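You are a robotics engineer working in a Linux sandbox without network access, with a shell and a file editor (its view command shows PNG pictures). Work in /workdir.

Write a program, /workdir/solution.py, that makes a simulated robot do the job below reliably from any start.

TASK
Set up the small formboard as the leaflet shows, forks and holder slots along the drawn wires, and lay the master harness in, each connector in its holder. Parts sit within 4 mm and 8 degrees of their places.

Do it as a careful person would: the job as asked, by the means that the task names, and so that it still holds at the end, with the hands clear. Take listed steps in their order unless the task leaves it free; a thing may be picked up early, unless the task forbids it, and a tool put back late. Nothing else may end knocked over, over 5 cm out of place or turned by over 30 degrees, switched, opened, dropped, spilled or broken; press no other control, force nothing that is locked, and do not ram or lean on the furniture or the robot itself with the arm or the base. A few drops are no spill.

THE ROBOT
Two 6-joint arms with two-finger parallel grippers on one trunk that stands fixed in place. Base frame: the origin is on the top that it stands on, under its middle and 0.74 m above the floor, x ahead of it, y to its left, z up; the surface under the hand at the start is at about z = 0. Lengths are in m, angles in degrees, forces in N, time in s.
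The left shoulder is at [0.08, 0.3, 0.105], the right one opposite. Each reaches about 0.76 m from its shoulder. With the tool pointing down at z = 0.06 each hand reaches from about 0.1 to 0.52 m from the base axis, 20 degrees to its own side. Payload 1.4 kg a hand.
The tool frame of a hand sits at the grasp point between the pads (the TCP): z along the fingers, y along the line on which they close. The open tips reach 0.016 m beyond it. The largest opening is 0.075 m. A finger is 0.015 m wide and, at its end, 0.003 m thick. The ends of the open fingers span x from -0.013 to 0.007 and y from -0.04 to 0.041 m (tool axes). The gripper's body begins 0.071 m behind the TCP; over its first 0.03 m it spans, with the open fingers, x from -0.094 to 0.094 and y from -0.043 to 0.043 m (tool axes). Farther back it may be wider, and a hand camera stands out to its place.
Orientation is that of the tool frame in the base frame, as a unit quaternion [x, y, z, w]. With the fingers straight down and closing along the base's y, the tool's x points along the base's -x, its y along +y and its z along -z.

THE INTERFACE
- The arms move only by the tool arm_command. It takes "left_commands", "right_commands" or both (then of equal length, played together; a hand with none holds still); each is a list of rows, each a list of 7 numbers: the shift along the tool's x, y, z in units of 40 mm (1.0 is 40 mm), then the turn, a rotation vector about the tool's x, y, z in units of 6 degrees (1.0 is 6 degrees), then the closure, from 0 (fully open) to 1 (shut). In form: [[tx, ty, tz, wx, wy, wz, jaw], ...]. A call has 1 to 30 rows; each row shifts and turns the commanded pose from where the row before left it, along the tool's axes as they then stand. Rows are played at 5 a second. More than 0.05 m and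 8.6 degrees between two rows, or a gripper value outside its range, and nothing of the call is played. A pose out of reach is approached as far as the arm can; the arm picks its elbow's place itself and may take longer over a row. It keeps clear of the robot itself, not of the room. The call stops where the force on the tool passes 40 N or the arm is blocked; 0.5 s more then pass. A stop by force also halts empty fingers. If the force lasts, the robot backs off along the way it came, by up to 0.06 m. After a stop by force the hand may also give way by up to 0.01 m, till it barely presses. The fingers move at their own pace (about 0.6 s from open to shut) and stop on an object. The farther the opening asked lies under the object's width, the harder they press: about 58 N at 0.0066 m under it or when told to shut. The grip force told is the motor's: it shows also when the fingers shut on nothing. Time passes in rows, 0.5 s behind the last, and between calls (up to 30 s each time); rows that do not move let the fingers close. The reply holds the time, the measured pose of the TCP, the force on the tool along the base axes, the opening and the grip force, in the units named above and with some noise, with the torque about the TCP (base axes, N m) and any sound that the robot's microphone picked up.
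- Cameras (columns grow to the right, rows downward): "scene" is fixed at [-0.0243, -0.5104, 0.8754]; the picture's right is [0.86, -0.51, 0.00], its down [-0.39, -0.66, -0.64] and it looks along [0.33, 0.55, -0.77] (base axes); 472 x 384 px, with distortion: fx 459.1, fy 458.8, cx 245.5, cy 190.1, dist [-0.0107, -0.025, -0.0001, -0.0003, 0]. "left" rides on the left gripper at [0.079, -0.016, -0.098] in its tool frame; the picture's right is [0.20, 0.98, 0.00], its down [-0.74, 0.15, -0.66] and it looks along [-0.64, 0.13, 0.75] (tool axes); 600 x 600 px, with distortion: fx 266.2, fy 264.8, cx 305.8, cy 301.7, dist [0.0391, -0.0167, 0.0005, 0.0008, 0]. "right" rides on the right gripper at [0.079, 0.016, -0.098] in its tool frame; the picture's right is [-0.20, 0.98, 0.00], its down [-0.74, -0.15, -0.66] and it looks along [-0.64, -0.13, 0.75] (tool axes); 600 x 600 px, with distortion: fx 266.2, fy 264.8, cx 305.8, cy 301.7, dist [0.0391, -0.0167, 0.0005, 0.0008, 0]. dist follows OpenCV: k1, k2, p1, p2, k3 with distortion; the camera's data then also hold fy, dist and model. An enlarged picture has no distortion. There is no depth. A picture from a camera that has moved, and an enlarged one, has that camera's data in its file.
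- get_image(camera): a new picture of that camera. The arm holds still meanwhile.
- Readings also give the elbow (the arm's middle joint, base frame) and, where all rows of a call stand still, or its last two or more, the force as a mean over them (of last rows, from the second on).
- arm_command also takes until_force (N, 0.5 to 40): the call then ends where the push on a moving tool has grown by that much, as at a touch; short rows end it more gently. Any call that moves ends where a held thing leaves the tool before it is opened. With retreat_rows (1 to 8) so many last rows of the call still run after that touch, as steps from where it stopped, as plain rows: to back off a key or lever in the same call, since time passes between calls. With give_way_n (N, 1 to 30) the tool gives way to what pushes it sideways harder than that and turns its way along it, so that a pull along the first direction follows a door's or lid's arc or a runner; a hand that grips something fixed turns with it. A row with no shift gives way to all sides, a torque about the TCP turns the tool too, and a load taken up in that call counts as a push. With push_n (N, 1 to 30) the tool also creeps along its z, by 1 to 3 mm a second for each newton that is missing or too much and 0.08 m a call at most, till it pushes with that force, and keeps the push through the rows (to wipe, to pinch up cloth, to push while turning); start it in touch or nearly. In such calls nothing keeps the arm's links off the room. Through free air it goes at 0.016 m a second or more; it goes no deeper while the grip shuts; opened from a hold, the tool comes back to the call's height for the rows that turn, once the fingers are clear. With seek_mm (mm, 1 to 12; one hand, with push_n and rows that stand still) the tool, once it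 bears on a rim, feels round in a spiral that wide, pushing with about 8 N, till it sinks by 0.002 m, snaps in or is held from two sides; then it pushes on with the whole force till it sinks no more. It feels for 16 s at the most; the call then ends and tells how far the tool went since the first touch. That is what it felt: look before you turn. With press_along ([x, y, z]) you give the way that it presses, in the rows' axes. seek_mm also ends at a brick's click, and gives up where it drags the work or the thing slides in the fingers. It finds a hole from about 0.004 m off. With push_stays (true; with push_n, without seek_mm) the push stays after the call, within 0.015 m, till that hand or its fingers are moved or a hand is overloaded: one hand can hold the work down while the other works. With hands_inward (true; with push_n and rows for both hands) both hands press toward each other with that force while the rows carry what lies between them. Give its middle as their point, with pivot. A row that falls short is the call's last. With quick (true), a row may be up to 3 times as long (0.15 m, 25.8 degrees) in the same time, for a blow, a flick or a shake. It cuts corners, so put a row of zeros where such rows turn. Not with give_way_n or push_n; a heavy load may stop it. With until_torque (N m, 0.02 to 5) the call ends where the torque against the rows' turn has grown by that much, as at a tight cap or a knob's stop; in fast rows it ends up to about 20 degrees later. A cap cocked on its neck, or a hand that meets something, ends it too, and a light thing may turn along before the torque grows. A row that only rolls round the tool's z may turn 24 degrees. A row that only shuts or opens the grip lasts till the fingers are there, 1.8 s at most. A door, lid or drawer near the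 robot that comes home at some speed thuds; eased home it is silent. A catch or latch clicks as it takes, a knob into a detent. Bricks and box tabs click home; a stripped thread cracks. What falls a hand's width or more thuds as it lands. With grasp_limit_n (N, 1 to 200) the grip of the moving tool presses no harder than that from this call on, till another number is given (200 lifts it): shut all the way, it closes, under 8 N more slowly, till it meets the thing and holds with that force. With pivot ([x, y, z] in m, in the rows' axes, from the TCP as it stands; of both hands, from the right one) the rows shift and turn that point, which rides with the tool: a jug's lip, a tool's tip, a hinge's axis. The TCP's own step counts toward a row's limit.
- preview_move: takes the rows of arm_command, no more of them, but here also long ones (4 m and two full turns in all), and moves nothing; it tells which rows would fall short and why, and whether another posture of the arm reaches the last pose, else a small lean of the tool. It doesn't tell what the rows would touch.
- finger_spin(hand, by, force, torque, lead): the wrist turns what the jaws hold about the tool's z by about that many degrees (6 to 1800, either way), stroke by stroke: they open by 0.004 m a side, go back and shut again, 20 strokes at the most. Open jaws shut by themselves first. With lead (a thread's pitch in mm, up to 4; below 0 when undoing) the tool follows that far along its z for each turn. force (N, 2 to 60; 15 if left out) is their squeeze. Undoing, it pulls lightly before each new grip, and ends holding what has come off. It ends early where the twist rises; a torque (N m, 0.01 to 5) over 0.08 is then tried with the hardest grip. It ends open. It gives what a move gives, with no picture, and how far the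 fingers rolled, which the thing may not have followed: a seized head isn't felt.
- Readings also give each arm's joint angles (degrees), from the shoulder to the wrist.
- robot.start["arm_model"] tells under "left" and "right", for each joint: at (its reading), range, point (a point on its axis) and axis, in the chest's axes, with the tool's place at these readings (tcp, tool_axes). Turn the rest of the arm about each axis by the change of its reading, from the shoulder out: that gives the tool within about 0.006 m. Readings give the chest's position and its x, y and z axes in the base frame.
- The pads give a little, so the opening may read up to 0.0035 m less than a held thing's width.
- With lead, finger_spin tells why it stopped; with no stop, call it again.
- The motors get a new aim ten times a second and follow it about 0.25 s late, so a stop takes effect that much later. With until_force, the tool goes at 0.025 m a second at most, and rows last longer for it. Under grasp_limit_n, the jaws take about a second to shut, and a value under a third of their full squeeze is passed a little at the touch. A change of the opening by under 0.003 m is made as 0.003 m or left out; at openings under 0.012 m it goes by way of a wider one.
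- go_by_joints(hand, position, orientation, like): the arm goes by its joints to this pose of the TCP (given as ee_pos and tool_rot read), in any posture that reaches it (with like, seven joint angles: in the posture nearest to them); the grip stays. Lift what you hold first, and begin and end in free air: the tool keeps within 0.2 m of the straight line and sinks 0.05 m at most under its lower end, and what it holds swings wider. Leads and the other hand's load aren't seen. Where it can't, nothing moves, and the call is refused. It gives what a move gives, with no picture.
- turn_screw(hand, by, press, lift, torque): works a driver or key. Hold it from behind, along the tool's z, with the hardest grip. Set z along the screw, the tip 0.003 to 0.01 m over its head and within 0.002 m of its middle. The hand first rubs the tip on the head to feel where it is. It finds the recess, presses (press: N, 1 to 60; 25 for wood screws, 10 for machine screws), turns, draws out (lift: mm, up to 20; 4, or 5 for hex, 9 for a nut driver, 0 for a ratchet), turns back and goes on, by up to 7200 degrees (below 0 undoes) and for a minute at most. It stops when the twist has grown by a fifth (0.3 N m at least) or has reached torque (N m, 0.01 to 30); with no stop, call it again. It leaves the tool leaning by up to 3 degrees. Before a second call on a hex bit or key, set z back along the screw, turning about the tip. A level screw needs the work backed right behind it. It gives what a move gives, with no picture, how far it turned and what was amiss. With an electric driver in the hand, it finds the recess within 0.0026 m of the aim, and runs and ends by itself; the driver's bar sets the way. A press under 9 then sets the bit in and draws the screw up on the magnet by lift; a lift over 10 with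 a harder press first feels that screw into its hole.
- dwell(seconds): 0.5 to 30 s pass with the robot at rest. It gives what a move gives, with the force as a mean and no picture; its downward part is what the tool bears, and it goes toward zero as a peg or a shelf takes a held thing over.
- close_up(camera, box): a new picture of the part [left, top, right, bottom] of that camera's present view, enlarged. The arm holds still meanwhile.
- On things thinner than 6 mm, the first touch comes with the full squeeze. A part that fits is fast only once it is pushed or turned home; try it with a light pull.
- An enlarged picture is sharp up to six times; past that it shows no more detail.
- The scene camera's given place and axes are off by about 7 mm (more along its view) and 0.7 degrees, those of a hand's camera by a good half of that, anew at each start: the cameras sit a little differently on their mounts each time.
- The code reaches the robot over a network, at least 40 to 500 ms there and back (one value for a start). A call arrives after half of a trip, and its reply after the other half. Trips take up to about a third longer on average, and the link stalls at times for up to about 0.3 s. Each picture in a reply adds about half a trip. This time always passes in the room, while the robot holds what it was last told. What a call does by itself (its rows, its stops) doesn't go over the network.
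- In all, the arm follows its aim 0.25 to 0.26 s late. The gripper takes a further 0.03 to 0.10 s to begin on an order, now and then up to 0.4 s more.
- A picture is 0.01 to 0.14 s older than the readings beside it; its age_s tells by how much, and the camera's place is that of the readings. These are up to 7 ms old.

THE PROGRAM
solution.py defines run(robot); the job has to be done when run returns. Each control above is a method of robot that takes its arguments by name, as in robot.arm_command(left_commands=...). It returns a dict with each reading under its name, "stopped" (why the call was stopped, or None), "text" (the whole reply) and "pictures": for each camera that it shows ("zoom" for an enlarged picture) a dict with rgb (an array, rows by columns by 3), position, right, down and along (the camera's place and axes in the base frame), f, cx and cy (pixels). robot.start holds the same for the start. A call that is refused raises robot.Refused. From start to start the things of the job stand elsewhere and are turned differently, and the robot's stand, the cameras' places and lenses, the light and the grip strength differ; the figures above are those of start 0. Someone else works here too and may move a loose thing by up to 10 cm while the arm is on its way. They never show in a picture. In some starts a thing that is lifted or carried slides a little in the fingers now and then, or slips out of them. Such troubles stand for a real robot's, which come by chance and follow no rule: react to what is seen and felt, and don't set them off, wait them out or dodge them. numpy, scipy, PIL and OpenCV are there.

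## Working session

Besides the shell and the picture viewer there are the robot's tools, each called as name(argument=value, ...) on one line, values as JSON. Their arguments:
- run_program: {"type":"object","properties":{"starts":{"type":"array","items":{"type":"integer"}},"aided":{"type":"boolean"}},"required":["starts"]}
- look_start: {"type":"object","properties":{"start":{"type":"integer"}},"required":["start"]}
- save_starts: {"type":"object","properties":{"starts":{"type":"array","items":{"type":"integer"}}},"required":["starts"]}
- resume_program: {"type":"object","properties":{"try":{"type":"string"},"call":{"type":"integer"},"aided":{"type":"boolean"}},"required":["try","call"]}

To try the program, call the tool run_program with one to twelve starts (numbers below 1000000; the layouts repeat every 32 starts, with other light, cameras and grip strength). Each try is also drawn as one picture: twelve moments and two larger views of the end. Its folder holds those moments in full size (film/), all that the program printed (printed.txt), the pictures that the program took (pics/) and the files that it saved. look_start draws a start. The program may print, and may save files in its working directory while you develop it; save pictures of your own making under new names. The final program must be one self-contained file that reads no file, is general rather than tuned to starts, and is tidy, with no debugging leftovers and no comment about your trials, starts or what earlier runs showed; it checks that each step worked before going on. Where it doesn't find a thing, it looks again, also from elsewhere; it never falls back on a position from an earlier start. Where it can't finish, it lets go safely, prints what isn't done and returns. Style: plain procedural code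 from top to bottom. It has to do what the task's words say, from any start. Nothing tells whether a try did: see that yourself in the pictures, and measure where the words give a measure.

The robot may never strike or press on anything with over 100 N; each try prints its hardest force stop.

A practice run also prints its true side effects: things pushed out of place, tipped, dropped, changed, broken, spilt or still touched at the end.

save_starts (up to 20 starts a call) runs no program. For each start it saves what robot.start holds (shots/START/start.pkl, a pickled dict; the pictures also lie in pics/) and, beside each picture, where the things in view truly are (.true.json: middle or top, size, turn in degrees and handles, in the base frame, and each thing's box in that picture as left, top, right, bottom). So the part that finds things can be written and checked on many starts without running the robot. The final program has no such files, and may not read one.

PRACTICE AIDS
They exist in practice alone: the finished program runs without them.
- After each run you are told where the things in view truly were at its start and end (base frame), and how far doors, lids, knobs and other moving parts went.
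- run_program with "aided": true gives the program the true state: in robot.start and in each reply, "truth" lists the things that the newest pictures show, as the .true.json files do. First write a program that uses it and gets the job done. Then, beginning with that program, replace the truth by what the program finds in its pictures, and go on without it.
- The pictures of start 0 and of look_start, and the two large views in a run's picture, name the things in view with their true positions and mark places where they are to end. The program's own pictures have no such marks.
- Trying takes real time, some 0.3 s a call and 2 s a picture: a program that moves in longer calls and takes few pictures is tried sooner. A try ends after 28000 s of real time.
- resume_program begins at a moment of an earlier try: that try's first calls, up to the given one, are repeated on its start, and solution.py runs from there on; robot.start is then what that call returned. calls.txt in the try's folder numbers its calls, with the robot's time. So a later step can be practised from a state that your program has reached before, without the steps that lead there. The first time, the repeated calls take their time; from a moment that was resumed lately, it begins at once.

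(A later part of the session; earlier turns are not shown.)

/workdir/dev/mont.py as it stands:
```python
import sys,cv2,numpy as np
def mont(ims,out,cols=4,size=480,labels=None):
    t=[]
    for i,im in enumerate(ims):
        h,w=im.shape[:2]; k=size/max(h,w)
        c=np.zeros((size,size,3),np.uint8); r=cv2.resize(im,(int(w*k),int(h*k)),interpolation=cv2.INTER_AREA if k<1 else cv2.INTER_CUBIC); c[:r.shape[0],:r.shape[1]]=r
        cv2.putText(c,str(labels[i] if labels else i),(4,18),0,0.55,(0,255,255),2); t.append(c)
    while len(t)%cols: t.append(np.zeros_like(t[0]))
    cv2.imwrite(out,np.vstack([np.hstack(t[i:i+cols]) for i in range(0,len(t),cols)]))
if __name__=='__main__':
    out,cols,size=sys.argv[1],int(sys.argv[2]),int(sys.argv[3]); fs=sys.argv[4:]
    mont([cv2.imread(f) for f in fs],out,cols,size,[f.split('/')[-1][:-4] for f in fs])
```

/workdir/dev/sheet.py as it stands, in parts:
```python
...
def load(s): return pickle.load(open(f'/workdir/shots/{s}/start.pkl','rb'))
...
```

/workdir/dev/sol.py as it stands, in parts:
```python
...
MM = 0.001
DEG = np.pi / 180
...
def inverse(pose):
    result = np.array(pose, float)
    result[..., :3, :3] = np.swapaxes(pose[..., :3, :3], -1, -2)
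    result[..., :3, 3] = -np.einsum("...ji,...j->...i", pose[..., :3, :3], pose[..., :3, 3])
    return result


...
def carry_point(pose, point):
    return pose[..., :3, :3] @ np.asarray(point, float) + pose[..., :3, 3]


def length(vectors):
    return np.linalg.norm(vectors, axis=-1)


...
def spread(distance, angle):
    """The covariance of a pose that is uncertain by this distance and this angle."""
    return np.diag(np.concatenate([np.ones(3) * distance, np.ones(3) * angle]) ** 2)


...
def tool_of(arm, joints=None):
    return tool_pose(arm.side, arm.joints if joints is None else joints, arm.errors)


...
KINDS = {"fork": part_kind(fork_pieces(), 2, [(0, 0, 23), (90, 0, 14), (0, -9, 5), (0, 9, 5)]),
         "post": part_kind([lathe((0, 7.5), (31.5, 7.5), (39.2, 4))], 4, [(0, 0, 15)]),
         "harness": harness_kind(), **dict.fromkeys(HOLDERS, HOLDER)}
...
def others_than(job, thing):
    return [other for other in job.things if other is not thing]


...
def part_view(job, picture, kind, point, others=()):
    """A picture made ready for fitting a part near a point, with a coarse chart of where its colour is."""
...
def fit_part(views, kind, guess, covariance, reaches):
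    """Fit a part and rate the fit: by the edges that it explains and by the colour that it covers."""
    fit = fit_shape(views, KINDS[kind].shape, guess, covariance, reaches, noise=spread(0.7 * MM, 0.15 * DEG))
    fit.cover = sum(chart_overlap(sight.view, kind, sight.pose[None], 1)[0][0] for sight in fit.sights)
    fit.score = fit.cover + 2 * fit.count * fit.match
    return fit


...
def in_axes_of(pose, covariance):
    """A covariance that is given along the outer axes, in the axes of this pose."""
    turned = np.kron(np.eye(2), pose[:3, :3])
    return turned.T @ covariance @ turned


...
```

View /workdir/dev/v/m.png

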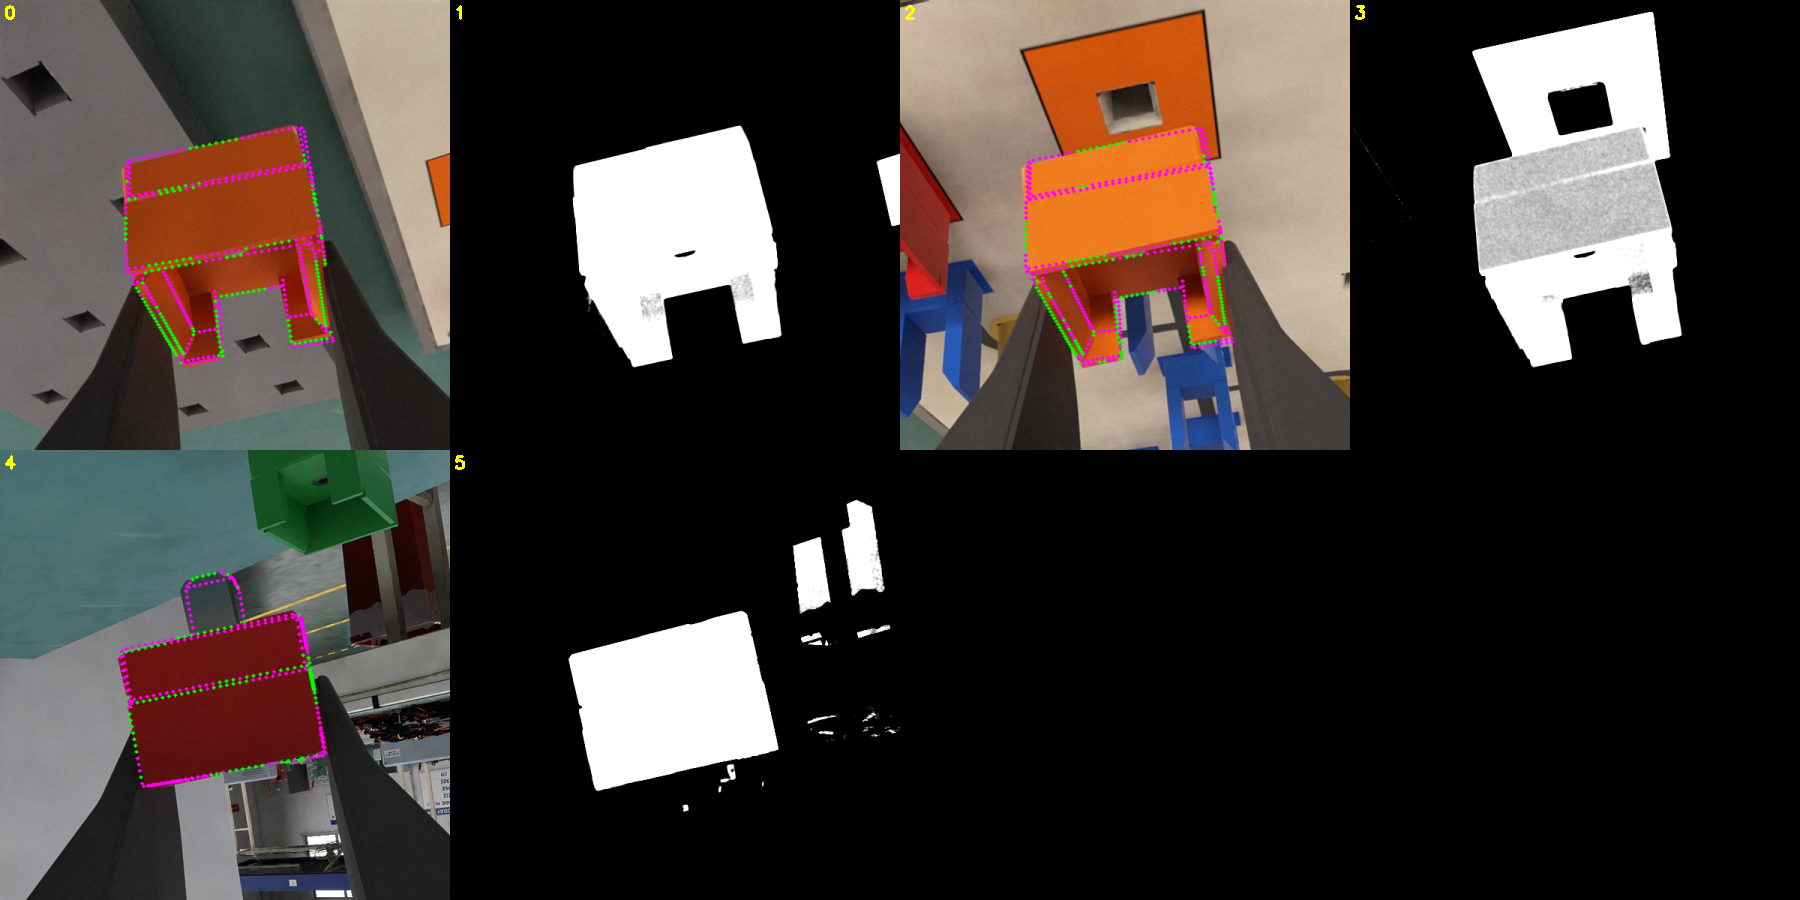

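```bash
cd /workdir/dev; cat > e19.py <<'E'
import sys
exec(open('/workdir/dev/dbg.py').read())
for run in sys.argv[1:]:
    rows=[]
    for f in sorted(glob.glob(f'/workdir/runs/{run}/k/*_fit.pkl')):
        k=pickle.load(open(f,'rb')); kind=k.thing.kind
        if len(k.guesses)!=6 or kind in ('post','harness'): continue
        job=k.job; tool=tool_of(k.picture.arm,k.picture.joints)
        view=part_view(job,k.picture,kind,carry_point(k.pose,KINDS[kind].middle),others_than(job,k.thing))
        cov=in_axes_of(inverse(tool),spread([3*MM,1.2*MM,3*MM],np.array([2,6,2])*DEG))
        a=fit_part([view],kind,k.pose,in_axes_of(k.pose,k.covariance),(3,2))
        b=fit_part([view],kind,k.pose,in_axes_of(k.pose,cov),(9,6,4,3,2))
        H=inverse(tool)@b.pose; ax=H[:3,np.argmax(np.abs(H[1,:3]))]; ax=ax*np.sign(ax[1])
        tip=(carry_point(b.pose,[0,0,-0.0143])-carry_point(k.pose,[0,0,-0.0143]))/MM
        rows.append((k.picture.arm.side[0],int(os.path.basename(f)[:4]),kind[:3],round(k.picture.opening/MM),a.match,b.match,ax[2]/DEG,-ax[0]/DEG,length(tip[:2])))
    print(run)
    for side in 'lr':
        r=[x for x in rows if x[0]==side]
        print('  ',side,' '.join(f'{x[2]}{x[3]}:{x[4]*100:.0f}>{x[5]*100:.0f}({x[6]:.1f},{x[7]:.1f};{x[8]:.1f})' for x in r[1::2]))
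E
(OMP_NUM_THREADS=1 python3 e19.py 020_start25 020_start28 020_start17 > o1.txt 2>&1 &  OMP_NUM_THREADS=1 python3 e19.py 020_start30 020_start31 017_start29 > o2.txt 2>&1; wait); cat o1.txt o2.txt
```

```text
020_start25
   l for23:65>64(0.8,-0.3;0.1) for23:66>66(-0.7,-0.4;0.1) for23:56>57(-0.7,-1.4;0.2) for23:60>61(-0.6,-0.6;0.1) gre33:63>65(1.0,-0.0;0.2) yel33:62>63(-0.3,-0.0;0.0) whi33:62>63(-1.1,-0.1;0.4)
   r for23:70>71(1.0,-0.1;0.1) for23:67>67(0.0,-0.1;0.2) for14:65>64(1.8,3.8;0.4) for14:67>66(2.0,3.8;0.4) gre33:54>74(2.8,0.2;1.2) red33:77>76(0.3,-0.8;0.1) ora33:30>72(4.3,-0.7;2.1)
020_start28
   l for14:65>65(-0.1,0.6;0.1) for23:72>72(0.6,-0.1;0.0) for23:74>74(0.9,0.2;0.1) for14:77>78(0.5,0.2;0.1) for23:72>72(0.5,0.6;0.0) ora33:64>64(-0.3,0.0;0.1) yel33:64>64(-0.3,0.0;0.2) gre33:71>70(-0.4,0.0;0.1) whi33:70>70(-0.1,-0.3;0.1)
   r for23:68>67(-0.3,-0.3;0.0) for23:64>64(-0.6,-0.1;0.0) red33:77>81(1.8,-2.6;0.6) gre33:80>80(-0.6,0.7;0.1) whi37:66>66(0.1,0.8;0.0)
020_start17
   l for23:67>67(0.5,0.3;0.0) for23:65>65(0.3,0.1;0.0) for23:57>60(-0.2,-1.7;0.3) for5:65>65(0.2,0.3;0.0) for23:65>66(-0.4,0.1;0.1) ora33:70>70(0.2,-0.3;0.0) yel33:68>69(-0.5,0.1;0.1) gre33:68>68(0.0,0.3;0.1) whi33:65>65(-0.5,0.1;0.1)
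   r for23:65>67(0.5,0.2;0.2) for23:54>68(-0.9,-2.1;0.1) red37:61>64(-0.2,-1.1;0.2) whi4:72>72(0.1,-0.0;0.2)
020_start30
   l for23:68>69(-1.0,-0.0;0.2) for23:71>72(0.0,-0.2;0.1) for23:73>73(-0.0,0.3;0.0) for23:74>74(-0.2,-0.0;0.0) for23:65>65(-0.0,-0.0;0.0) red33:68>68(0.1,0.2;0.0) whi33:66>66(0.1,0.2;0.0) yel33:75>75(0.0,0.1;0.0) gre37:60>60(-0.3,0.0;0.0)
   r for23:70>70(0.6,0.7;0.1) for23:67>67(0.6,0.1;0.0) for14:75>75(3.0,2.4;0.4) for23:84>84(0.4,0.1;0.1) for23:86>86(-0.0,0.3;0.0) ora37:78>78(0.9,-0.8;0.0) whi33:62>62(-0.3,0.1;0.1) yel33:78>79(0.2,0.3;0.2) gre37:72>70(-0.5,0.1;0.1)
020_start31
   l for14:64>67(-2.4,-2.2;0.5) for23:67>67(-0.7,-0.3;0.1) for23:71>71(-0.8,-0.1;0.1) whi33:76>76(-0.3,-0.1;0.0) red33:64>64(-0.6,0.3;0.1) gre37:76>76(0.1,-0.3;0.0) yel33:68>68(-0.1,-0.0;0.0)
   r for23:67>67(-0.8,0.2;0.1) for23:64>64(-0.0,0.2;0.0) for23:64>64(0.6,-0.5;0.0) for23:63>63(-0.0,0.6;0.0) whi33:64>64(-0.0,0.2;0.3) whi33:63>63(0.2,0.4;0.1) red33:58>58(-0.7,0.1;0.1) ora33:65>65(0.4,-0.2;0.2) ora33:49>66(-2.4,-0.4;0.9) yel37:69>70(0.3,-0.8;0.0)
017_start29
   l for23:61>61(0.9,0.1;0.2) for23:54>49(-0.0,-0.4;0.3) for23:62>63(-0.3,0.1;0.0) for23:57>57(0.5,0.4;0.1) gre33:63>64(0.9,-0.9;0.2) yel33:74>74(0.2,-0.6;0.0) whi33:71>72(0.6,-0.0;0.2)
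   r for23:69>69(-0.3,0.4;0.0) for23:68>71(0.2,-0.0;0.1) for23:70>70(0.3,-0.5;0.0) for14:77>77(-0.1,-0.0;0.0) for14:80>79(-0.2,0.1;0.1) ora33:65>65(0.7,-0.6;0.2) red37:68>69(-0.6,1.3;0.1) gre33:60>62(0.7,1.5;0.3) whi33:41>54(-1.1,2.4;1.2)
```

```bash
cd /workdir/dev; wc -l src/*.py; cat build.py; ls tails; cat src/01_head.py src/02_arm.py
```

```text
   107 src/01_head.py
   108 src/02_arm.py
   205 src/03_shapes.py
   238 src/04_vision.py
   132 src/05_parts.py
   116 src/06_clear.py
   161 src/07_move.py
   163 src/08_calibrate.py
   207 src/09_survey.py
   221 src/10_inspect.py
   250 src/11_plan.py
   328 src/12_handle.py
   115 src/19_main.py
  2351 total
"""build.py [tail]  -> solution.py (with dev tail if given); always writes dev/sol.py. Lines ending in '# DEV' are dropped for final."""
import glob,sys
src=''.join(open(f).read() for f in sorted(glob.glob('/workdir/dev/src/*.py')))
open('/workdir/dev/sol.py','w').write(src)
if len(sys.argv)>1:
    if sys.argv[1]!='final':
        src+='\n\n'+open('/workdir/dev/rec.py').read()+'\n\n'+open('/workdir/dev/tails/'+sys.argv[1]+'.py').read()
    else:
        src=''.join(l for l in src.splitlines(True) if not l.rstrip().endswith('# DEV'))
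    open('/workdir/solution.py','w').write(src)
askew.py
cal.py
data.py
jam.py
probe.py
stretch.py
survey.py
t1.py
t2.py
"""Set up the formboard as its leaflet shows and lay the master harness in.

Both arms first calibrate themselves on the drawing of the board. The hand cameras then find every
part by fitting its shape to the edges in the pictures. A planner picks grasps that clear everything
nearby, by way of a free hole where a part has to be stood up or passed to the other hand. Each part
is measured again in the fingers before it is put in, and looked at afterwards.

Lengths are in metres and angles in radians; tables of sizes are in millimetres. A pose is a 4 x 4
matrix, and a twist is a shift followed by a rotation vector.
"""
import itertools
from types import SimpleNamespace as Record

import cv2
import numpy as np
from scipy.ndimage import map_coordinates
from scipy.spatial import ConvexHull
from scipy.spatial.transform import Rotation

MM = 0.001
DEG = np.pi / 180
X, Y, Z = 0, 1, 2
UP = np.array([0.0, 0.0, 1.0])


# ---------------------------------------------------------------- poses

def shift(x=0.0, y=0.0, z=0.0):
    x, y, z = np.broadcast_arrays(x, y, z)
    pose = np.tile(np.eye(4), x.shape + (1, 1))
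    pose[..., 0, 3], pose[..., 1, 3], pose[..., 2, 3] = x, y, z
    return pose


def turn(axis, angle):
    i, j = (axis + 1) % 3, (axis + 2) % 3
    pose = np.tile(np.eye(4), np.shape(angle) + (1, 1))
    pose[..., i, i] = pose[..., j, j] = np.cos(angle)
    pose[..., j, i] = np.sin(angle)
    pose[..., i, j] = -np.sin(angle)
    return pose


def inverse(pose):
    result = np.array(pose, float)
    result[..., :3, :3] = np.swapaxes(pose[..., :3, :3], -1, -2)
    result[..., :3, 3] = -np.einsum("...ji,...j->...i", pose[..., :3, :3], pose[..., :3, 3])
    return result


def from_twist(twist):
    twist = np.array(twist, float)
    pose = shift(twist[..., 0], twist[..., 1], twist[..., 2])
    turns = Rotation.from_rotvec(twist[..., 3:].reshape(-1, 3)).as_matrix()
    pose[..., :3, :3] = turns.reshape(twist.shape[:-1] + (3, 3))
    return pose


def to_twist(pose):
    turns = Rotation.from_matrix(pose[..., :3, :3].reshape(-1, 3, 3)).as_rotvec()
    return np.concatenate([pose[..., :3, 3], turns.reshape(pose.shape[:-2] + (3,))], -1)


def twist_map(pose):
    """The matrix that takes a small twist from the axes of this pose to the outer axes."""
    rotation = pose[:3, :3]
    return np.block([[rotation, np.cross(pose[:3, 3], rotation.T).T], [np.zeros((3, 3)), rotation]])


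def carry(pose, points):
    return np.asarray(points) @ np.swapaxes(pose[..., :3, :3], -1, -2) + pose[..., None, :3, 3]


def carry_point(pose, point):
    return pose[..., :3, :3] @ np.asarray(point, float) + pose[..., :3, 3]


def length(vectors):
    return np.linalg.norm(vectors, axis=-1)


def unit(vectors):
    return vectors / np.maximum(length(vectors), 1e-12)[..., None]


def pose_gap(first, second):
    """The distance and the angle between two poses."""
    twist = to_twist(inverse(first) @ second)
    return length(twist[..., :3]), length(twist[..., 3:])


def heading(pose):
    return np.arctan2(pose[..., 1, 0], pose[..., 0, 0])


def spread(distance, angle):
    """The covariance of a pose that is uncertain by this distance and this angle."""
    return np.diag(np.concatenate([np.ones(3) * distance, np.ones(3) * angle]) ** 2)


def grid(*axes):
    return np.stack(np.meshgrid(*axes, indexing="ij"), -1).reshape(-1, len(axes)).T


def points_along(start, end, step):
    count = max(1, int(round(length(np.subtract(end, start)) / step)))
    return start + np.outer((np.arange(count) + 0.5) / count, np.subtract(end, start))


# ---------------------------------------------------------------- the arms

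SIDES = ("left", "right")
ARM_BASE = {"left": shift(0.06, 0.3, 0.105), "right": shift(0.06, -0.3, 0.105)}
SHOULDER, UPPER_ARM, FOREARM, WRIST, ELBOW_BEND = 0.02, 0.264, 0.2523, 0.0741, 13.76 * DEG
HAND = shift(0.0439, 0, 0.166)
JOINTS_LOW = np.array([-140, -84, 28, -85, -72, -114]) * DEG
JOINTS_HIGH = np.array([140, 114, 168, 85, 72, 114]) * DEG
ROOM_WEIGHTS, LEAST_ROOM = np.array([1, 1, 0.35, 1, 1, 1]), -2 * DEG
FULL_OPENING = 0.075
PARKED = {"left": np.array([20, -35, 110, 80, 0, 0]) * DEG, "right": np.array([-20, -35, 110, 80, 0, 0]) * DEG}

# What calibration finds for an arm: joint offsets, twists of its base and its camera, and sag.
OFFSETS, BASE_TWIST, CAMERA_TWIST, SAG = slice(0, 6), slice(6, 12), slice(12, 18), slice(18, 22)
ERROR_SIZES = np.array([3 * DEG] * 6 + [0.03, 0.03, 0.01] + [1.2 * DEG, 1.2 * DEG, 3 * DEG]
                       + [5 * MM] * 3 + [0.5 * DEG] * 3 + [0.1 * DEG, 0.2 * DEG, 0.6 * DEG, 0.8 * DEG])
NO_ERRORS = np.zeros(len(ERROR_SIZES))


def joint_errors(joints, errors):
    """How far the joints truly lie from their readings: an offset, and sag under gravity."""
    upper, fore, tool = np.moveaxis(np.cumsum(joints[..., 1:4], -1), -1, 0)
    wrist = 8.8 * np.sin(tool) * (WRIST + 0.06 * np.cos(joints[..., 4]))
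    elbow = wrist + 17.7 * FOREARM * np.sin(fore - ELBOW_BEND)
    shoulder = elbow + 28.4 * UPPER_ARM * np.sin(upper)
    swing = 0.53 * np.sin(joints[..., 4]) * np.cos(tool)
    sag = errors[..., SAG] * np.stack([shoulder, elbow, wrist, swing], -1)
    return errors[..., OFFSETS] + np.pad(sag, [(0, 0)] * (sag.ndim - 1) + [(1, 1)])


def link_poses(side, joints, errors):
    """The poses of the upper arm, the forearm, the wrist and the tool."""
    q = np.moveaxis(joints + joint_errors(joints, errors), -1, 0)
    base = ARM_BASE[side] @ from_twist(errors[..., BASE_TWIST])
    upper = base @ turn(Z, q[0]) @ shift(SHOULDER) @ turn(Y, q[1])
    fore = upper @ shift(z=UPPER_ARM) @ turn(Y, q[2] - ELBOW_BEND)
    wrist = fore @ shift(z=FOREARM) @ turn(Y, q[3] + ELBOW_BEND)
    return upper, fore, wrist, wrist @ shift(z=WRIST) @ turn(X, q[4]) @ turn(Z, q[5]) @ HAND


def tool_pose(side, joints, errors):
    return link_poses(side, joints, errors)[-1]


def solve_joints(side, tool, errors):
    """The joint readings that bring the tool to this pose; where it is too far, they stretch the arm toward it."""
    hand = inverse(ARM_BASE[side] @ from_twist(errors[BASE_TWIST])) @ tool @ inverse(HAND)
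    x, y, z = np.moveaxis(hand[..., :3, 3], -1, 0)
    yaw = np.arctan2(y, x)
    local = turn(Z, -yaw) @ hand
    pitch = np.arctan2(local[..., 0, 2], local[..., 2, 2]) % (2 * np.pi)
    out, up = np.hypot(x, y) - SHOULDER - WRIST * np.sin(pitch), z - WRIST * np.cos(pitch)
    cosine = (out ** 2 + up ** 2 - UPPER_ARM ** 2 - FOREARM ** 2) / (2 * UPPER_ARM * FOREARM)
    elbow = np.arccos(np.clip(cosine, -1, 1))
    upper = np.arctan2(out, up) - np.arctan2(FOREARM * np.sin(elbow), UPPER_ARM + FOREARM * np.cos(elbow))
    joints = np.stack([yaw, upper, elbow + ELBOW_BEND, pitch - upper - elbow - ELBOW_BEND,
                       np.arcsin(np.clip(-local[..., 1, 2], -1, 1)),
                       np.arctan2(local[..., 1, 0], local[..., 1, 1])], -1)
    return joints - joint_errors(joints - errors[OFFSETS], errors)


def joint_room(joints):
    """The angle left to the nearest end of a joint's range, the elbow's counting less; below zero where out of reach."""
    return np.minimum((joints - JOINTS_LOW) * ROOM_WEIGHTS, JOINTS_HIGH - joints).min(-1)


def within_reach(joints):
    """The nearest postures that the arm can take."""
    low, high = JOINTS_LOW + LEAST_ROOM / ROOM_WEIGHTS, JOINTS_HIGH - LEAST_ROOM
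    bend = np.maximum(low[2] - joints[..., 2:3], 0)
    return np.clip(joints + bend * [0, -0.5, 1, -0.5, 0, 0], low, high)


def read_tool(reply, side):
    pose = shift(*reply[side + "_ee_pos"])
    pose[:3, :3] = Rotation.from_quat(reply[side + "_tool_rot"]).as_matrix()
    return pose


def read_camera(picture):
    pose = shift(*picture["position"])
    axes = np.column_stack([picture["right"], picture["down"], picture["along"]])
    pose[:3, :3] = Rotation.from_matrix(axes).as_matrix()
    return pose


def new_arm(start, side):
    picture = start["pictures"][side]
    return Record(side=side, errors=NO_ERRORS.copy(), opening=start[side + "_width"], load=None,
                  mount=inverse(read_tool(start, side)) @ read_camera(picture),
                  joints=solve_joints(side, read_tool(start, side), NO_ERRORS),
                  lens=Record(f=picture["f"], centre=np.array([picture["cx"], picture["cy"]]),
                              size=picture["rgb"].shape[0]),
                  doubt=np.diag(ERROR_SIZES ** 2), gain=None, calibrated=False, setbacks=[])


def tool_of(arm, joints=None):
    return tool_pose(arm.side, arm.joints if joints is None else joints, arm.errors)


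def mount_of(arm):
    return arm.mount @ from_twist(arm.errors[CAMERA_TWIST])


def joints_for(arm, tool):
    return solve_joints(arm.side, tool, arm.errors)
```

```bash
cd /workdir/dev; cat src/03_shapes.py src/04_vision.py
```

```text
# ---------------------------------------------------------------- shapes

def loft(*levels):
    """The corners of a convex piece from level rectangles (z, x from, x to, y from, y to)."""
    return np.array([(x, y, z) for z, x0, x1, y0, y1 in levels for x in (x0, x1) for y in (y0, y1)]) * MM


def lathe(*levels):
    """The corners of a convex round piece from level circles (z, radius)."""
    angles = np.arange(24) * 15 * DEG
    return np.array([(r * np.cos(a), r * np.sin(a), z) for z, r in levels for a in angles]) * MM


def bevelled(x, y, z, bevel=0.7):
    """The corners of a block with bevelled edges that stands on the origin, from its half sides and its height."""
    u, v = x - bevel, y - bevel
    return loft((0, -u, u, -v, v), (z, -u, u, -v, v),
                *[(height, *sides) for height in (bevel, z - bevel) for sides in ((-x, x, -v, v), (-u, u, -y, y))])


def mirrored(piece):
    return [piece, piece * [1, -1, 1]]


def piece_planes(pieces):
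    """The bounding planes of convex pieces, padded to one array."""
    planes = [np.unique(ConvexHull(piece).equations.round(7), axis=0) for piece in pieces]
    most = max(len(rows) for rows in planes)
    return np.array([np.vstack([rows] + [rows[:1]] * (most - len(rows))) for rows in planes])


def height_over(points, planes):
    """About how far points lie outside convex pieces that are given by their planes; below zero inside."""
    parts = np.array_split(np.reshape(points, (-1, 3)), np.size(points) // 3000 + 1)
    heights = [(planes[..., :3] @ part.T + planes[..., 3:]).max(1).min(0) for part in parts]
    return np.concatenate(heights).reshape(np.shape(points)[:-1])


def solid(body, peg=(), step=1.2 * MM):
    """A shape made of convex pieces, with points along its edges and the two faces at each."""
    pieces = list(body) + list(peg)
    planes = piece_planes(pieces)
    rows = []
    for index, piece in enumerate(pieces):
        hull = ConvexHull(piece)
        for face, corner in itertools.product(range(len(hull.simplices)), range(3)):
            other = hull.neighbors[face, corner]
            normals = hull.equations[[face, other], :3]
            start, end = piece[np.delete(hull.simplices[face], corner)]
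            if other > face and normals[0] @ normals[1] < 0.9995:
                rows += [[*point, *unit(end - start), *normals.ravel(), index < len(body)]
                         for point in points_along(start, end, step)]
    rows = np.array(rows)
    points, along, first, second = (rows[:, i:i + 3] for i in (0, 3, 6, 9))
    covered = np.zeros(len(rows), bool)
    for normal, other in ((first, second), (second, first)):
        inward = -unit(other - normal * np.sum(normal * other, 1)[:, None])
        covered |= height_over(points + (0.05 * normal + 0.15 * inward) * MM, planes) < 0
    free = ~covered
    return Record(pieces=pieces, body=list(body), planes=planes, points=points[free], along=along[free],
                  first=first[free], second=second[free], signed=rows[free, 12] > 0)


def drawing(lines, step=2.5):
    """A flat shape from lines (x, y, x, y, signed) that are darker on their left where signed."""
    rows = []
    for x0, y0, x1, y1, signed in lines:
        start, end = np.array([x0, y0, 0.0]), np.array([x1, y1, 0.0])
        rows += [[*point * MM, *unit(end - start), signed] for point in points_along(start, end, step)]
    rows = np.array(rows)
    return Record(planes=None, points=rows[:, :3], along=rows[:, 3:6], signed=rows[:, 6] > 0)


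def frame_lines(x, y, half_x, half_y, signed=True, corner=1.0, dark_inside=True):
    lines = [(x - half_x + corner, y - half_y, x + half_x - corner, y - half_y),
             (x + half_x, y - half_y + corner, x + half_x, y + half_y - corner),
             (x + half_x - corner, y + half_y, x - half_x + corner, y + half_y),
             (x - half_x, y + half_y - corner, x - half_x, y - half_y + corner)]
    return [(line if dark_inside else line[2:] + line[:2]) + (signed,) for line in lines]


def stroke_lines(x0, y0, x1, y1, half_width):
    dx, dy = unit(np.array([y1 - y0, x0 - x1], float)) * half_width
    return [(x0 + dx, y0 + dy, x1 + dx, y1 + dy, True), (x1 - dx, y1 - dy, x0 - dx, y0 - dy, True)]


def box(pose, low, high):
    """An obstacle: a box between two corners (in mm) in the axes of a pose."""
    low, high = np.multiply(low, MM), np.multiply(high, MM)
    return Record(pose=pose @ shift(*(low + high) / 2), half=(high - low) / 2)


# The board, in its own axes: x along the trunk from white to orange, z up from its top.
# A place is (kind, x, y, the heading of the wire or of the holder's slot), in the leaflet's steps.
STEPS = [[("fork", -115, 0, 0), ("fork", -35, 0, 0), ("fork", 30, 0, 0), ("fork", 112, 0, 0)],
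         [("fork", -70, 38, 90), ("fork", -55, -70, 0), ("fork", 108, 70, 0)],
         [("post", 74, 56, 0), ("post", -14, -56, 0)],
         [("green", -70, 80, -90), ("red", 155, 70, 180), ("white", -160, 0, 0),
          ("orange", 160, 0, 180), ("yellow", -105, -70, 0)]]
PLACES = [place for step in STEPS for place in step]
HOLDERS = [place[0] for place in STEPS[3]]
HARNESS_PLACE = ("harness", 0, 0, 0)
SPARE_HOLES = [(-150, 70), (-10, 70), (70, -60), (140, -70)]
BOARD_TOP, BOARD_HALF = 26.0, (201.0, 121.0)
BLOCK_TOP, BLOCK_HALF = 21.4, (140.0, 88.0)
BLOCK_HOLES = [(x, y) for x in (-112, -56, 0, 56, 112) for y in (-58, 0, 58)]
LEAFLET_WIDTH, LEAFLET_HEIGHT, LEAFLET_DEPTH, LEAFLET_SLOPE = 420.0, 297.0, 193.0, 62 * DEG
HOLE_HALF, PEG_LENGTH = 6.2, 14.3


def board_drawing():
    lines = frame_lines(0, 0, 195, 115, dark_inside=False)
    for kind, x, y, angle in PLACES:
        if kind not in ("post", "white"):
            half = (8.95, 13.9) if kind == "fork" else (21.2, 19.2)
            lines += frame_lines(x, y, *(half[::-1] if angle % 180 else half))
    for start, end in [(-137, -126), (-104, -74), (-66, -46), (-24, -4), (4, 19), (41, 56), (64, 101), (123, 137)]:
        lines += stroke_lines(start, 0, end, 0, 3.3)
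    for branch in [(-70, 5, -70, 27), (-70, 49, -70, 57), (0, -5, 0, -46), (60, 5, 60, 46), (82, 70, 97, 70),
                   (119, 70, 132, 70), (-22, -70, -44, -70), (-66, -70, -82, -70)]:
        lines += stroke_lines(*branch, 2.62)
    return drawing(lines)


def block_drawing():
    lines = frame_lines(0, 0, *BLOCK_HALF, signed=False)
    for x, y in BLOCK_HOLES:
        lines += frame_lines(x, y, HOLE_HALF, HOLE_HALF, signed=False, corner=2.0)
    return drawing(lines, 2.0)


BOARD, BLOCK = board_drawing(), block_drawing()
LEAFLET = drawing([(210, 0, -210, 0, True), (-210, 0, -210, 120, True), (210, 120, 210, 0, True)], 4.0)

# The fingers, in tool axes: their far edge and their thickness from the tip back.
FINGER_Z = np.array([16.0, -11.0, -31.0, -43.0, -51.0, -66.0])
FINGER_BACK = np.array([-6.5, -31.5, -50.0, -70.0, -96.0, -96.0])
FINGER_THICK = np.array([3.0, 7.5, 16.8, 22.3, 26.0, 26.0])
FINGER_FRONT = 6.5


def finger_pieces(opening):
    inner = opening / 2 / MM
    levels = [(z, back, FINGER_FRONT, inner, inner + thick)
              for z, back, thick in zip(FINGER_Z, FINGER_BACK, FINGER_THICK)]
    return [piece for pair in zip(levels, levels[1:]) for piece in mirrored(loft(*pair))]


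def gripper_pieces(opening):
    reach = max(opening / 2 / MM + 26, 43)
    return finger_pieces(opening) + [loft((-63, -96, 8, -reach, reach), (-86, -96, 8, -43, 43)),
                                     loft((-86, -75, -13, -31, 31), (-190, -75, -13, -31, 31))]


def finger_boxes(tool, opening):
    """Boxes that stand for the fingers where they hide something, a little clear of what they hold."""
    inner = opening / 2 / MM + 1
    return [box(tool, (back, y, near), (FINGER_FRONT + 1, y + thick, far))
            for far, near, back, thick in zip(FINGER_Z, FINGER_Z[1:], FINGER_BACK[1:], FINGER_THICK[1:])
            for y in (inner, -inner - thick)]


def box_clearance(centres, radii, obstacles):
    """For each set of balls, how far it stays from the boxes (up to 30 mm; below zero inside)."""
    clearance = np.full(centres.shape[:-2], 0.03)
    centres = centres.astype(np.float32)
    low, high = (centres - radii[:, None]).min(-2) - 0.03, (centres + radii[:, None]).max(-2) + 0.03
    for obstacle in obstacles:
        middle, extent = obstacle.pose[:3, 3], np.abs(obstacle.pose[:3, :3]) @ obstacle.half
        near = np.all((middle + extent > low) & (middle - extent < high), -1)
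        if near.any():
            local = np.abs((centres[near] - np.float32(middle)) @ np.float32(obstacle.pose[:3, :3]))
            x, y, z = np.moveaxis(local - np.float32(obstacle.half), -1, 0)
            outside = np.sqrt(np.maximum(x, 0) ** 2 + np.maximum(y, 0) ** 2 + np.maximum(z, 0) ** 2)
            distance = outside + np.minimum(np.maximum(np.maximum(x, y), z), 0)
            clearance[near] = np.minimum(clearance[near], (distance - radii).min(-1))
    return clearance


def ball_row(start, end, radius, step):
    return [(*point, radius) for point in np.linspace(start, end, int(length(np.subtract(end, start)) / step) + 2)]


def finger_balls():
    """Balls (x, y, z, radius) that fill one finger whose inner face is at y = 0, and points on its edges."""
    balls, z = [], FINGER_Z[0] - 1.5
    while z > FINGER_Z[-1]:
        radius, back = np.interp(-z, -FINGER_Z, FINGER_THICK) / 2, np.interp(-z, -FINGER_Z, FINGER_BACK)
        step = max(4.0, 1.2 * radius)
        balls += ball_row((back + 1.4 * radius, radius, z), (FINGER_FRONT - radius, radius, z), radius, step)
        z -= step
    for face, edge in itertools.product((0, 1), (FINGER_BACK, np.full(6, FINGER_FRONT))):
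        corners = np.column_stack([edge, face * FINGER_THICK, FINGER_Z])
        balls += [ball for pair in zip(corners, corners[1:]) for ball in ball_row(*pair, 0.0, 8.0)]
    return np.unique(np.array(balls), axis=0) * MM


FINGER_BALLS = finger_balls()
LEAST_GAP, THIN = 3.5 * MM, 6 * MM


def both_fingers(opening):
    return np.vstack([(FINGER_BALLS + [0, opening / 2, 0, 0]) * [1, side, 1, 1] for side in (-1, 1)])


# ---------------------------------------------------------------- pictures

CREAM = np.array([190.0, 183.0, 166.0])

# The range of hue and the least saturation of each thing, once the board looks cream.
COLOURS = {"red": (-16, 9, 0.5), "orange": (9, 30, 0.6), "yellow": (33, 58, 0.66), "post": (30, 105, 0.33),
           "green": (112, 155, 0.45), "fork": (203, 240, 0.45), "table": (150, 195, 0.17)}


def take_picture(job, arm, point=None, size=None):
    """A picture from a hand's camera: its whole view, or enlarged to this size around a point."""
    lens, corner, width = arm.lens, np.zeros(2), arm.lens.size
    if point is not None:
        local = carry_point(inverse(tool_of(arm) @ mount_of(arm)), point)
        width = np.clip(lens.f * size * length(local) / local[2] ** 2, lens.size / 6, lens.size)
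        corner = np.clip(lens.centre + lens.f * local[:2] / local[2] - width / 2, 0, lens.size - width)
    frame = [int(value) for value in (*corner, *(corner.astype(int) + int(width)))]
    shot = job.robot.close_up(camera=arm.side, box=frame)["pictures"]["zoom"]
    arm.joints = solve_joints(arm.side, read_camera(shot) @ inverse(arm.mount), NO_ERRORS)
    held = [] if arm.load is None else [carry(arm.load.in_hand, piece) for piece in KINDS[arm.load.kind].shape.pieces]
    return Record(arm=arm, joints=arm.joints, opening=arm.opening, held=held, rgb=shot["rgb"], f=shot["f"],
                  centre=np.array([shot["cx"], shot["cy"]]) - 0.5,
                  postures={side: other.joints for side, other in job.arms.items()})


def camera_of(picture):
    return tool_of(picture.arm, picture.joints) @ mount_of(picture.arm)


def balanced(picture):
    """The picture, smoothed, with the colours set so that the board looks cream."""
    gain = 1.0 if picture.arm.gain is None else picture.arm.gain
    return cv2.GaussianBlur(picture.rgb.astype(np.float32), (0, 0), 0.8) * np.float32(gain)


def ramp(values, middle, width):
    return np.clip(0.5 + (values - middle) / width, 0, 1)


def colour_signal(picture, kind):
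    """How far each pixel has the colour of a thing, from 0 to 1."""
    colours = balanced(picture)
    hue, saturation, value = cv2.split(cv2.cvtColor(colours, cv2.COLOR_RGB2HSV))
    if kind == "white":
        greenness = np.log(cv2.GaussianBlur(colours, (0, 0), 1.2) + 1) @ np.float32([-1, 2, -1])
        in_warm_shade = ramp(saturation, 0.2, -0.06) * ramp(greenness, 0.038, -0.016)
        return np.maximum(ramp(saturation, 0.095, -0.04), in_warm_shade) * ramp(value, 125, 50)
    if kind == "pale":
        return ramp(saturation, 0.15, -0.08) * ramp(value, 65, 20)
    if kind == "harness":
        return ramp(value, 42, -16)
    low, high, least = COLOURS[kind]
    away = np.abs((hue - (low + high) / 2 + 180) % 360 - 180)
    return ramp(away, (high - low) / 2, -6) * ramp(saturation, least, 0.16) * ramp(value, 22, 12)


def project(view, points):
    """The pixels of points that are given in the camera's axes."""
    return view.centre + view.f * points[..., :2] / np.maximum(points[..., 2:], 0.005)


def pixel_rays(view, pixels):
    return np.concatenate([(pixels - view.centre) / view.f, np.ones(np.shape(pixels)[:-1] + (1,))], -1)


def point_at_height(picture, pixels, height):
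    camera = camera_of(picture)
    rays = pixel_rays(picture, pixels) @ camera[:3, :3].T
    return camera[:3, 3] + rays * ((camera[2, 3] - height) / np.maximum(-rays[..., 2:], 0.01))


def sample(image, pixels, outside=0.0):
    pixels = np.clip(pixels, -9000, 9000).astype(np.float32)
    flat = pixels.reshape(-1, pixels.shape[-2], 2)
    values = cv2.remap(image, flat, None, cv2.INTER_LINEAR, borderValue=(outside,) * 4)
    return values.reshape(pixels.shape[:-1] + image.shape[2:])


def outline(picture, pose, pieces, margin=0):
    """The mask of convex pieces whose pose is given in the camera's axes, grown by some pixels."""
    mask = np.zeros(picture.rgb.shape[:2], np.uint8)
    for piece in pieces:
        local = carry(pose, piece)
        if local[:, 2].max() > 0.01:
            pixels = np.clip(project(picture, local), -8000, 8000)
            cv2.fillConvexPoly(mask, cv2.convexHull((pixels * 8).round().astype(np.int32)), 1, shift=3)
    return grown(mask, margin)


def grown(mask, margin):
    return cv2.distanceTransform((mask == 0).astype(np.uint8), cv2.DIST_L2, 3) <= margin


def box_corners(obstacle):
    return carry(obstacle.pose, np.array(list(itertools.product(*zip(-obstacle.half, obstacle.half)))))


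def gripper_mask(picture, margin, with_load=True):
    """Where the camera's own gripper is in a picture; the margin is a length at the fingers."""
    pieces = gripper_pieces(picture.opening) + picture.held * with_load
    return outline(picture, inverse(mount_of(picture.arm)), pieces, margin * picture.f / 0.125)


def sight_blocked(eye, points, obstacles):
    """Whether a box stands between the eye and each point; both may be arrays."""
    return first_hit(eye, points - eye, obstacles) < 1


def first_hit(eye, ways, obstacles):
    """How many times its own length each way from the eye goes before it meets a box."""
    nearest = np.full(np.broadcast_shapes(np.shape(eye), np.shape(ways))[:-1], np.inf)
    for obstacle in obstacles:
        start, way = (eye - obstacle.pose[:3, 3]) @ obstacle.pose[:3, :3], ways @ obstacle.pose[:3, :3] + 1e-12
        first, second = (-obstacle.half - start) / way, (obstacle.half - start) / way
        enter, leave = np.minimum(first, second).max(-1), np.maximum(first, second).min(-1)
        nearest = np.where((0 < enter) & (enter < leave), np.minimum(nearest, enter), nearest)
    return nearest


def depth_map(picture, obstacles):
    """The depth at which each pixel meets a box, reckoned on a coarse grid."""
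    camera, size = camera_of(picture), picture.rgb.shape[0]
    steps = (np.arange(150) + 0.5) * size / 150 - 0.5
    ways = pixel_rays(picture, np.dstack(np.meshgrid(steps, steps))) @ camera[:3, :3].T
    depth = np.minimum(first_hit(camera[:3, 3], ways, obstacles), 9).astype(np.float32)
    return cv2.resize(depth, (size, size), interpolation=cv2.INTER_NEAREST)


# ---------------------------------------------------------------- fitting shapes to edges

def visible_edges(shape, pose):
    """The edge points of a shape that the camera sees: their indices, the way out, and their sign."""
    eye = inverse(pose)[:3, 3]
    if shape.planes is None:
        return np.arange(len(shape.points)), np.cross(shape.along, UP), shape.signed
    to_eye = unit(eye - shape.points)
    first, second = np.sum(shape.first * to_eye, 1), np.sum(shape.second * to_eye, 1)
    contour = first * second < 0
    crease = (np.minimum(first, second) > 0.12) & (np.sum(shape.first * shape.second, 1) < 0.9)
    index = np.flatnonzero(contour | crease)
    bulge = unit(shape.first[index] + shape.second[index])
    out = unit(np.cross(shape.along[index], to_eye[index]))
    out *= np.where(np.sum(out * bulge, 1) < 0, -1, 1)[:, None]
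    start = shape.points[index] + np.where(contour[index, None], 0.25 * out, 0.1 * bulge) * MM
    height = np.einsum("nk,pfk->npf", start, shape.planes[..., :3]) + shape.planes[..., 3]
    slope = np.einsum("nk,pfk->npf", to_eye[index], shape.planes[..., :3]) + 1e-12
    enter = np.where(slope < 0, -height / slope, -np.inf).max(2)
    leave = np.where(slope > 0, -height / slope, np.inf).min(2)
    crossed = enter < leave
    seen = ~(crossed & (leave > 0)).any(1)
    on_outline = contour[index] & ~crossed[:, :len(shape.body)].any(1) & shape.signed[index]
    return index[seen], out[seen], on_outline[seen]


def edge_view(picture, inside, hidden=False, obstacles=(), alike=False, faintest=0.02):
    """What a fit needs of a picture. Across a signed edge the inside signal falls by about 1, except where all is alike."""
    image = np.dstack([balanced(picture), inside]).astype(np.float32)
    image[hidden] = np.nan
    return Record(image=image, alike=np.zeros(image.shape[:2], np.uint8) + alike, f=picture.f, centre=picture.centre,
                  camera=camera_of(picture), obstacles=obstacles, faintest=faintest)


def measure_edges(view, shape, pose, reach):
    """Look across each visible edge of the shape for the edge in the picture, this many pixels far."""
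    local = inverse(view.camera) @ pose
    index, out, signed = visible_edges(shape, local)
    points, along = shape.points[index], shape.along[index]
    in_camera = carry(local, points)
    pixels = project(view, in_camera)
    tangent = unit(project(view, carry(local, points + 1e-4 * along)) - pixels)
    normal = np.column_stack([tangent[:, 1], -tangent[:, 0]])
    normal *= np.sign(np.sum(normal * (project(view, carry(local, points + 1e-4 * out)) - pixels), 1))[:, None]
    keep = (in_camera[:, 2] > 0.03) & np.isfinite(sample(view.image, pixels[None], np.nan)[0, :, 3])
    keep &= ~sight_blocked(view.camera[:3, 3], carry(pose, points), view.obstacles)
    if keep.sum() < 8:
        return None
    points, pixels, normal, tangent, signed = (a[keep] for a in (points, pixels, normal, tangent, signed))
    signed = signed & (sample(view.alike, (pixels + 2 * normal)[None])[0] == 0)
    steps = np.arange(-np.ceil(reach) - 3, np.ceil(reach) + 3.5)
    across = pixels[:, None] + normal[:, None] * steps[:, None]
    profile = sum(sample(view.image, across + side * tangent[:, None], np.nan) for side in (-1.5, 0, 1.5)) / 3
    slope = np.nan_to_num(length(profile[:, 3:-1, :3] - profile[:, 1:-3, :3]))
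    contrast = slope[:, 1:-1] / np.nan_to_num(profile[:, 3:-3, :3].max(2) + 60, nan=60)
    fall = np.nan_to_num(np.fmax(profile[:, :-6, 3], profile[:, 1:-5, 3]) - np.fmin(profile[:, 6:, 3], profile[:, 5:-1, 3]))
    strength = np.where(signed[:, None], ramp(fall, 0.25, 0.3) * ramp(contrast, view.faintest, 0.03),
                        ramp(contrast, 0.045, 0.05))
    peak = (slope[:, 1:-1] >= slope[:, :-2]) & (slope[:, 1:-1] >= slope[:, 2:])
    appeal = peak * strength * (1 + np.minimum(contrast, 0.3) * 3) * (1 - 0.6 * (steps[3:-3] / (reach + 1)) ** 2)
    rows, best = np.arange(len(points)), appeal.argmax(1)
    before, at, after = (slope[rows, best + k] for k in range(3))
    offset = steps[best + 3] + np.clip(0.5 * (before - after) / np.minimum(before - 2 * at + after, -1e-6), -1, 1)
    weight = (peak * strength)[rows, best]
    return Record(points=points, normal=normal, pixels=pixels, found=pixels + normal * offset[:, None],
                  weight=weight, signed=signed, matched=weight * np.exp(-(offset / 1.8) ** 2))


def edge_equations(view, edges, pose, scale):
    """The normal equations that pull the shape's edges onto those found, for a twist of the shape."""
    local = inverse(view.camera) @ pose
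    points = carry(local, edges.points)
    miss = np.sum((edges.found - project(view, points)) * edges.normal, 1)
    depth = np.maximum(points[:, 2:], 0.005)
    pull = np.column_stack([edges.normal, -np.sum(edges.normal * points[:, :2] / depth, 1)]) * view.f / depth
    pull = pull @ local[:3, :3]
    jacobian = np.hstack([pull, np.cross(edges.points, pull)])
    weight = edges.weight * np.where(edges.signed, 1.0, min(0.5, 1.5 / scale)) / (1 + (miss / scale) ** 2) ** 2 / 4
    return jacobian.T @ (jacobian * weight[:, None]), jacobian.T @ (weight * miss)


def fit_shape(views, shape, pose, covariance, reaches, prior=None, noise=np.zeros((6, 6))):
    """Fit the pose of a shape to pictures, held to a prior pose (the first guess, if none is given).

    Each picture may see the shape off that pose by the given noise. The result has the pose, its
    covariance, what the pictures alone tell of it, and the share of the shape's edges that they show.
    """
    prior, stiffness = pose if prior is None else prior, np.linalg.inv(covariance)
    sights, information = [Record(view=view, pose=pose) for view in views], np.zeros((6, 6))
    for reach in (*reaches, None):
        for sight in sights:
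            sight.edges = measure_edges(sight.view, shape, sight.pose, reach or 2)
        sights = [sight for sight in sights if sight.edges is not None]
        for narrowing in (1.0, 0.5, 0.35) if reach and sights else ():
            for sight in sights:
                told, pull = edge_equations(sight.view, sight.edges, sight.pose, max(reach * narrowing, 1.0))
                softening = np.linalg.inv(np.eye(6) + told @ noise)
                sight.told = softening @ told
                sight.pull = softening @ pull - sight.told @ to_twist(inverse(sight.pose) @ pose)
            information = sum(sight.told for sight in sights)
            pull = sum(sight.pull for sight in sights) + stiffness @ to_twist(inverse(pose) @ prior)
            step = np.linalg.solve(information + stiffness, pull)
            pose = pose @ from_twist(step)
            for sight in sights:
                sight.pose = pose @ from_twist(noise @ (sight.pull - sight.told @ step))
    matched = np.concatenate([[0]] + [sight.edges.matched for sight in sights])
    return Record(pose=pose, information=information, covariance=np.linalg.inv(information + stiffness),
                  sights=sights, match=matched.mean(), count=matched.sum(), in_sight=len(matched))
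```

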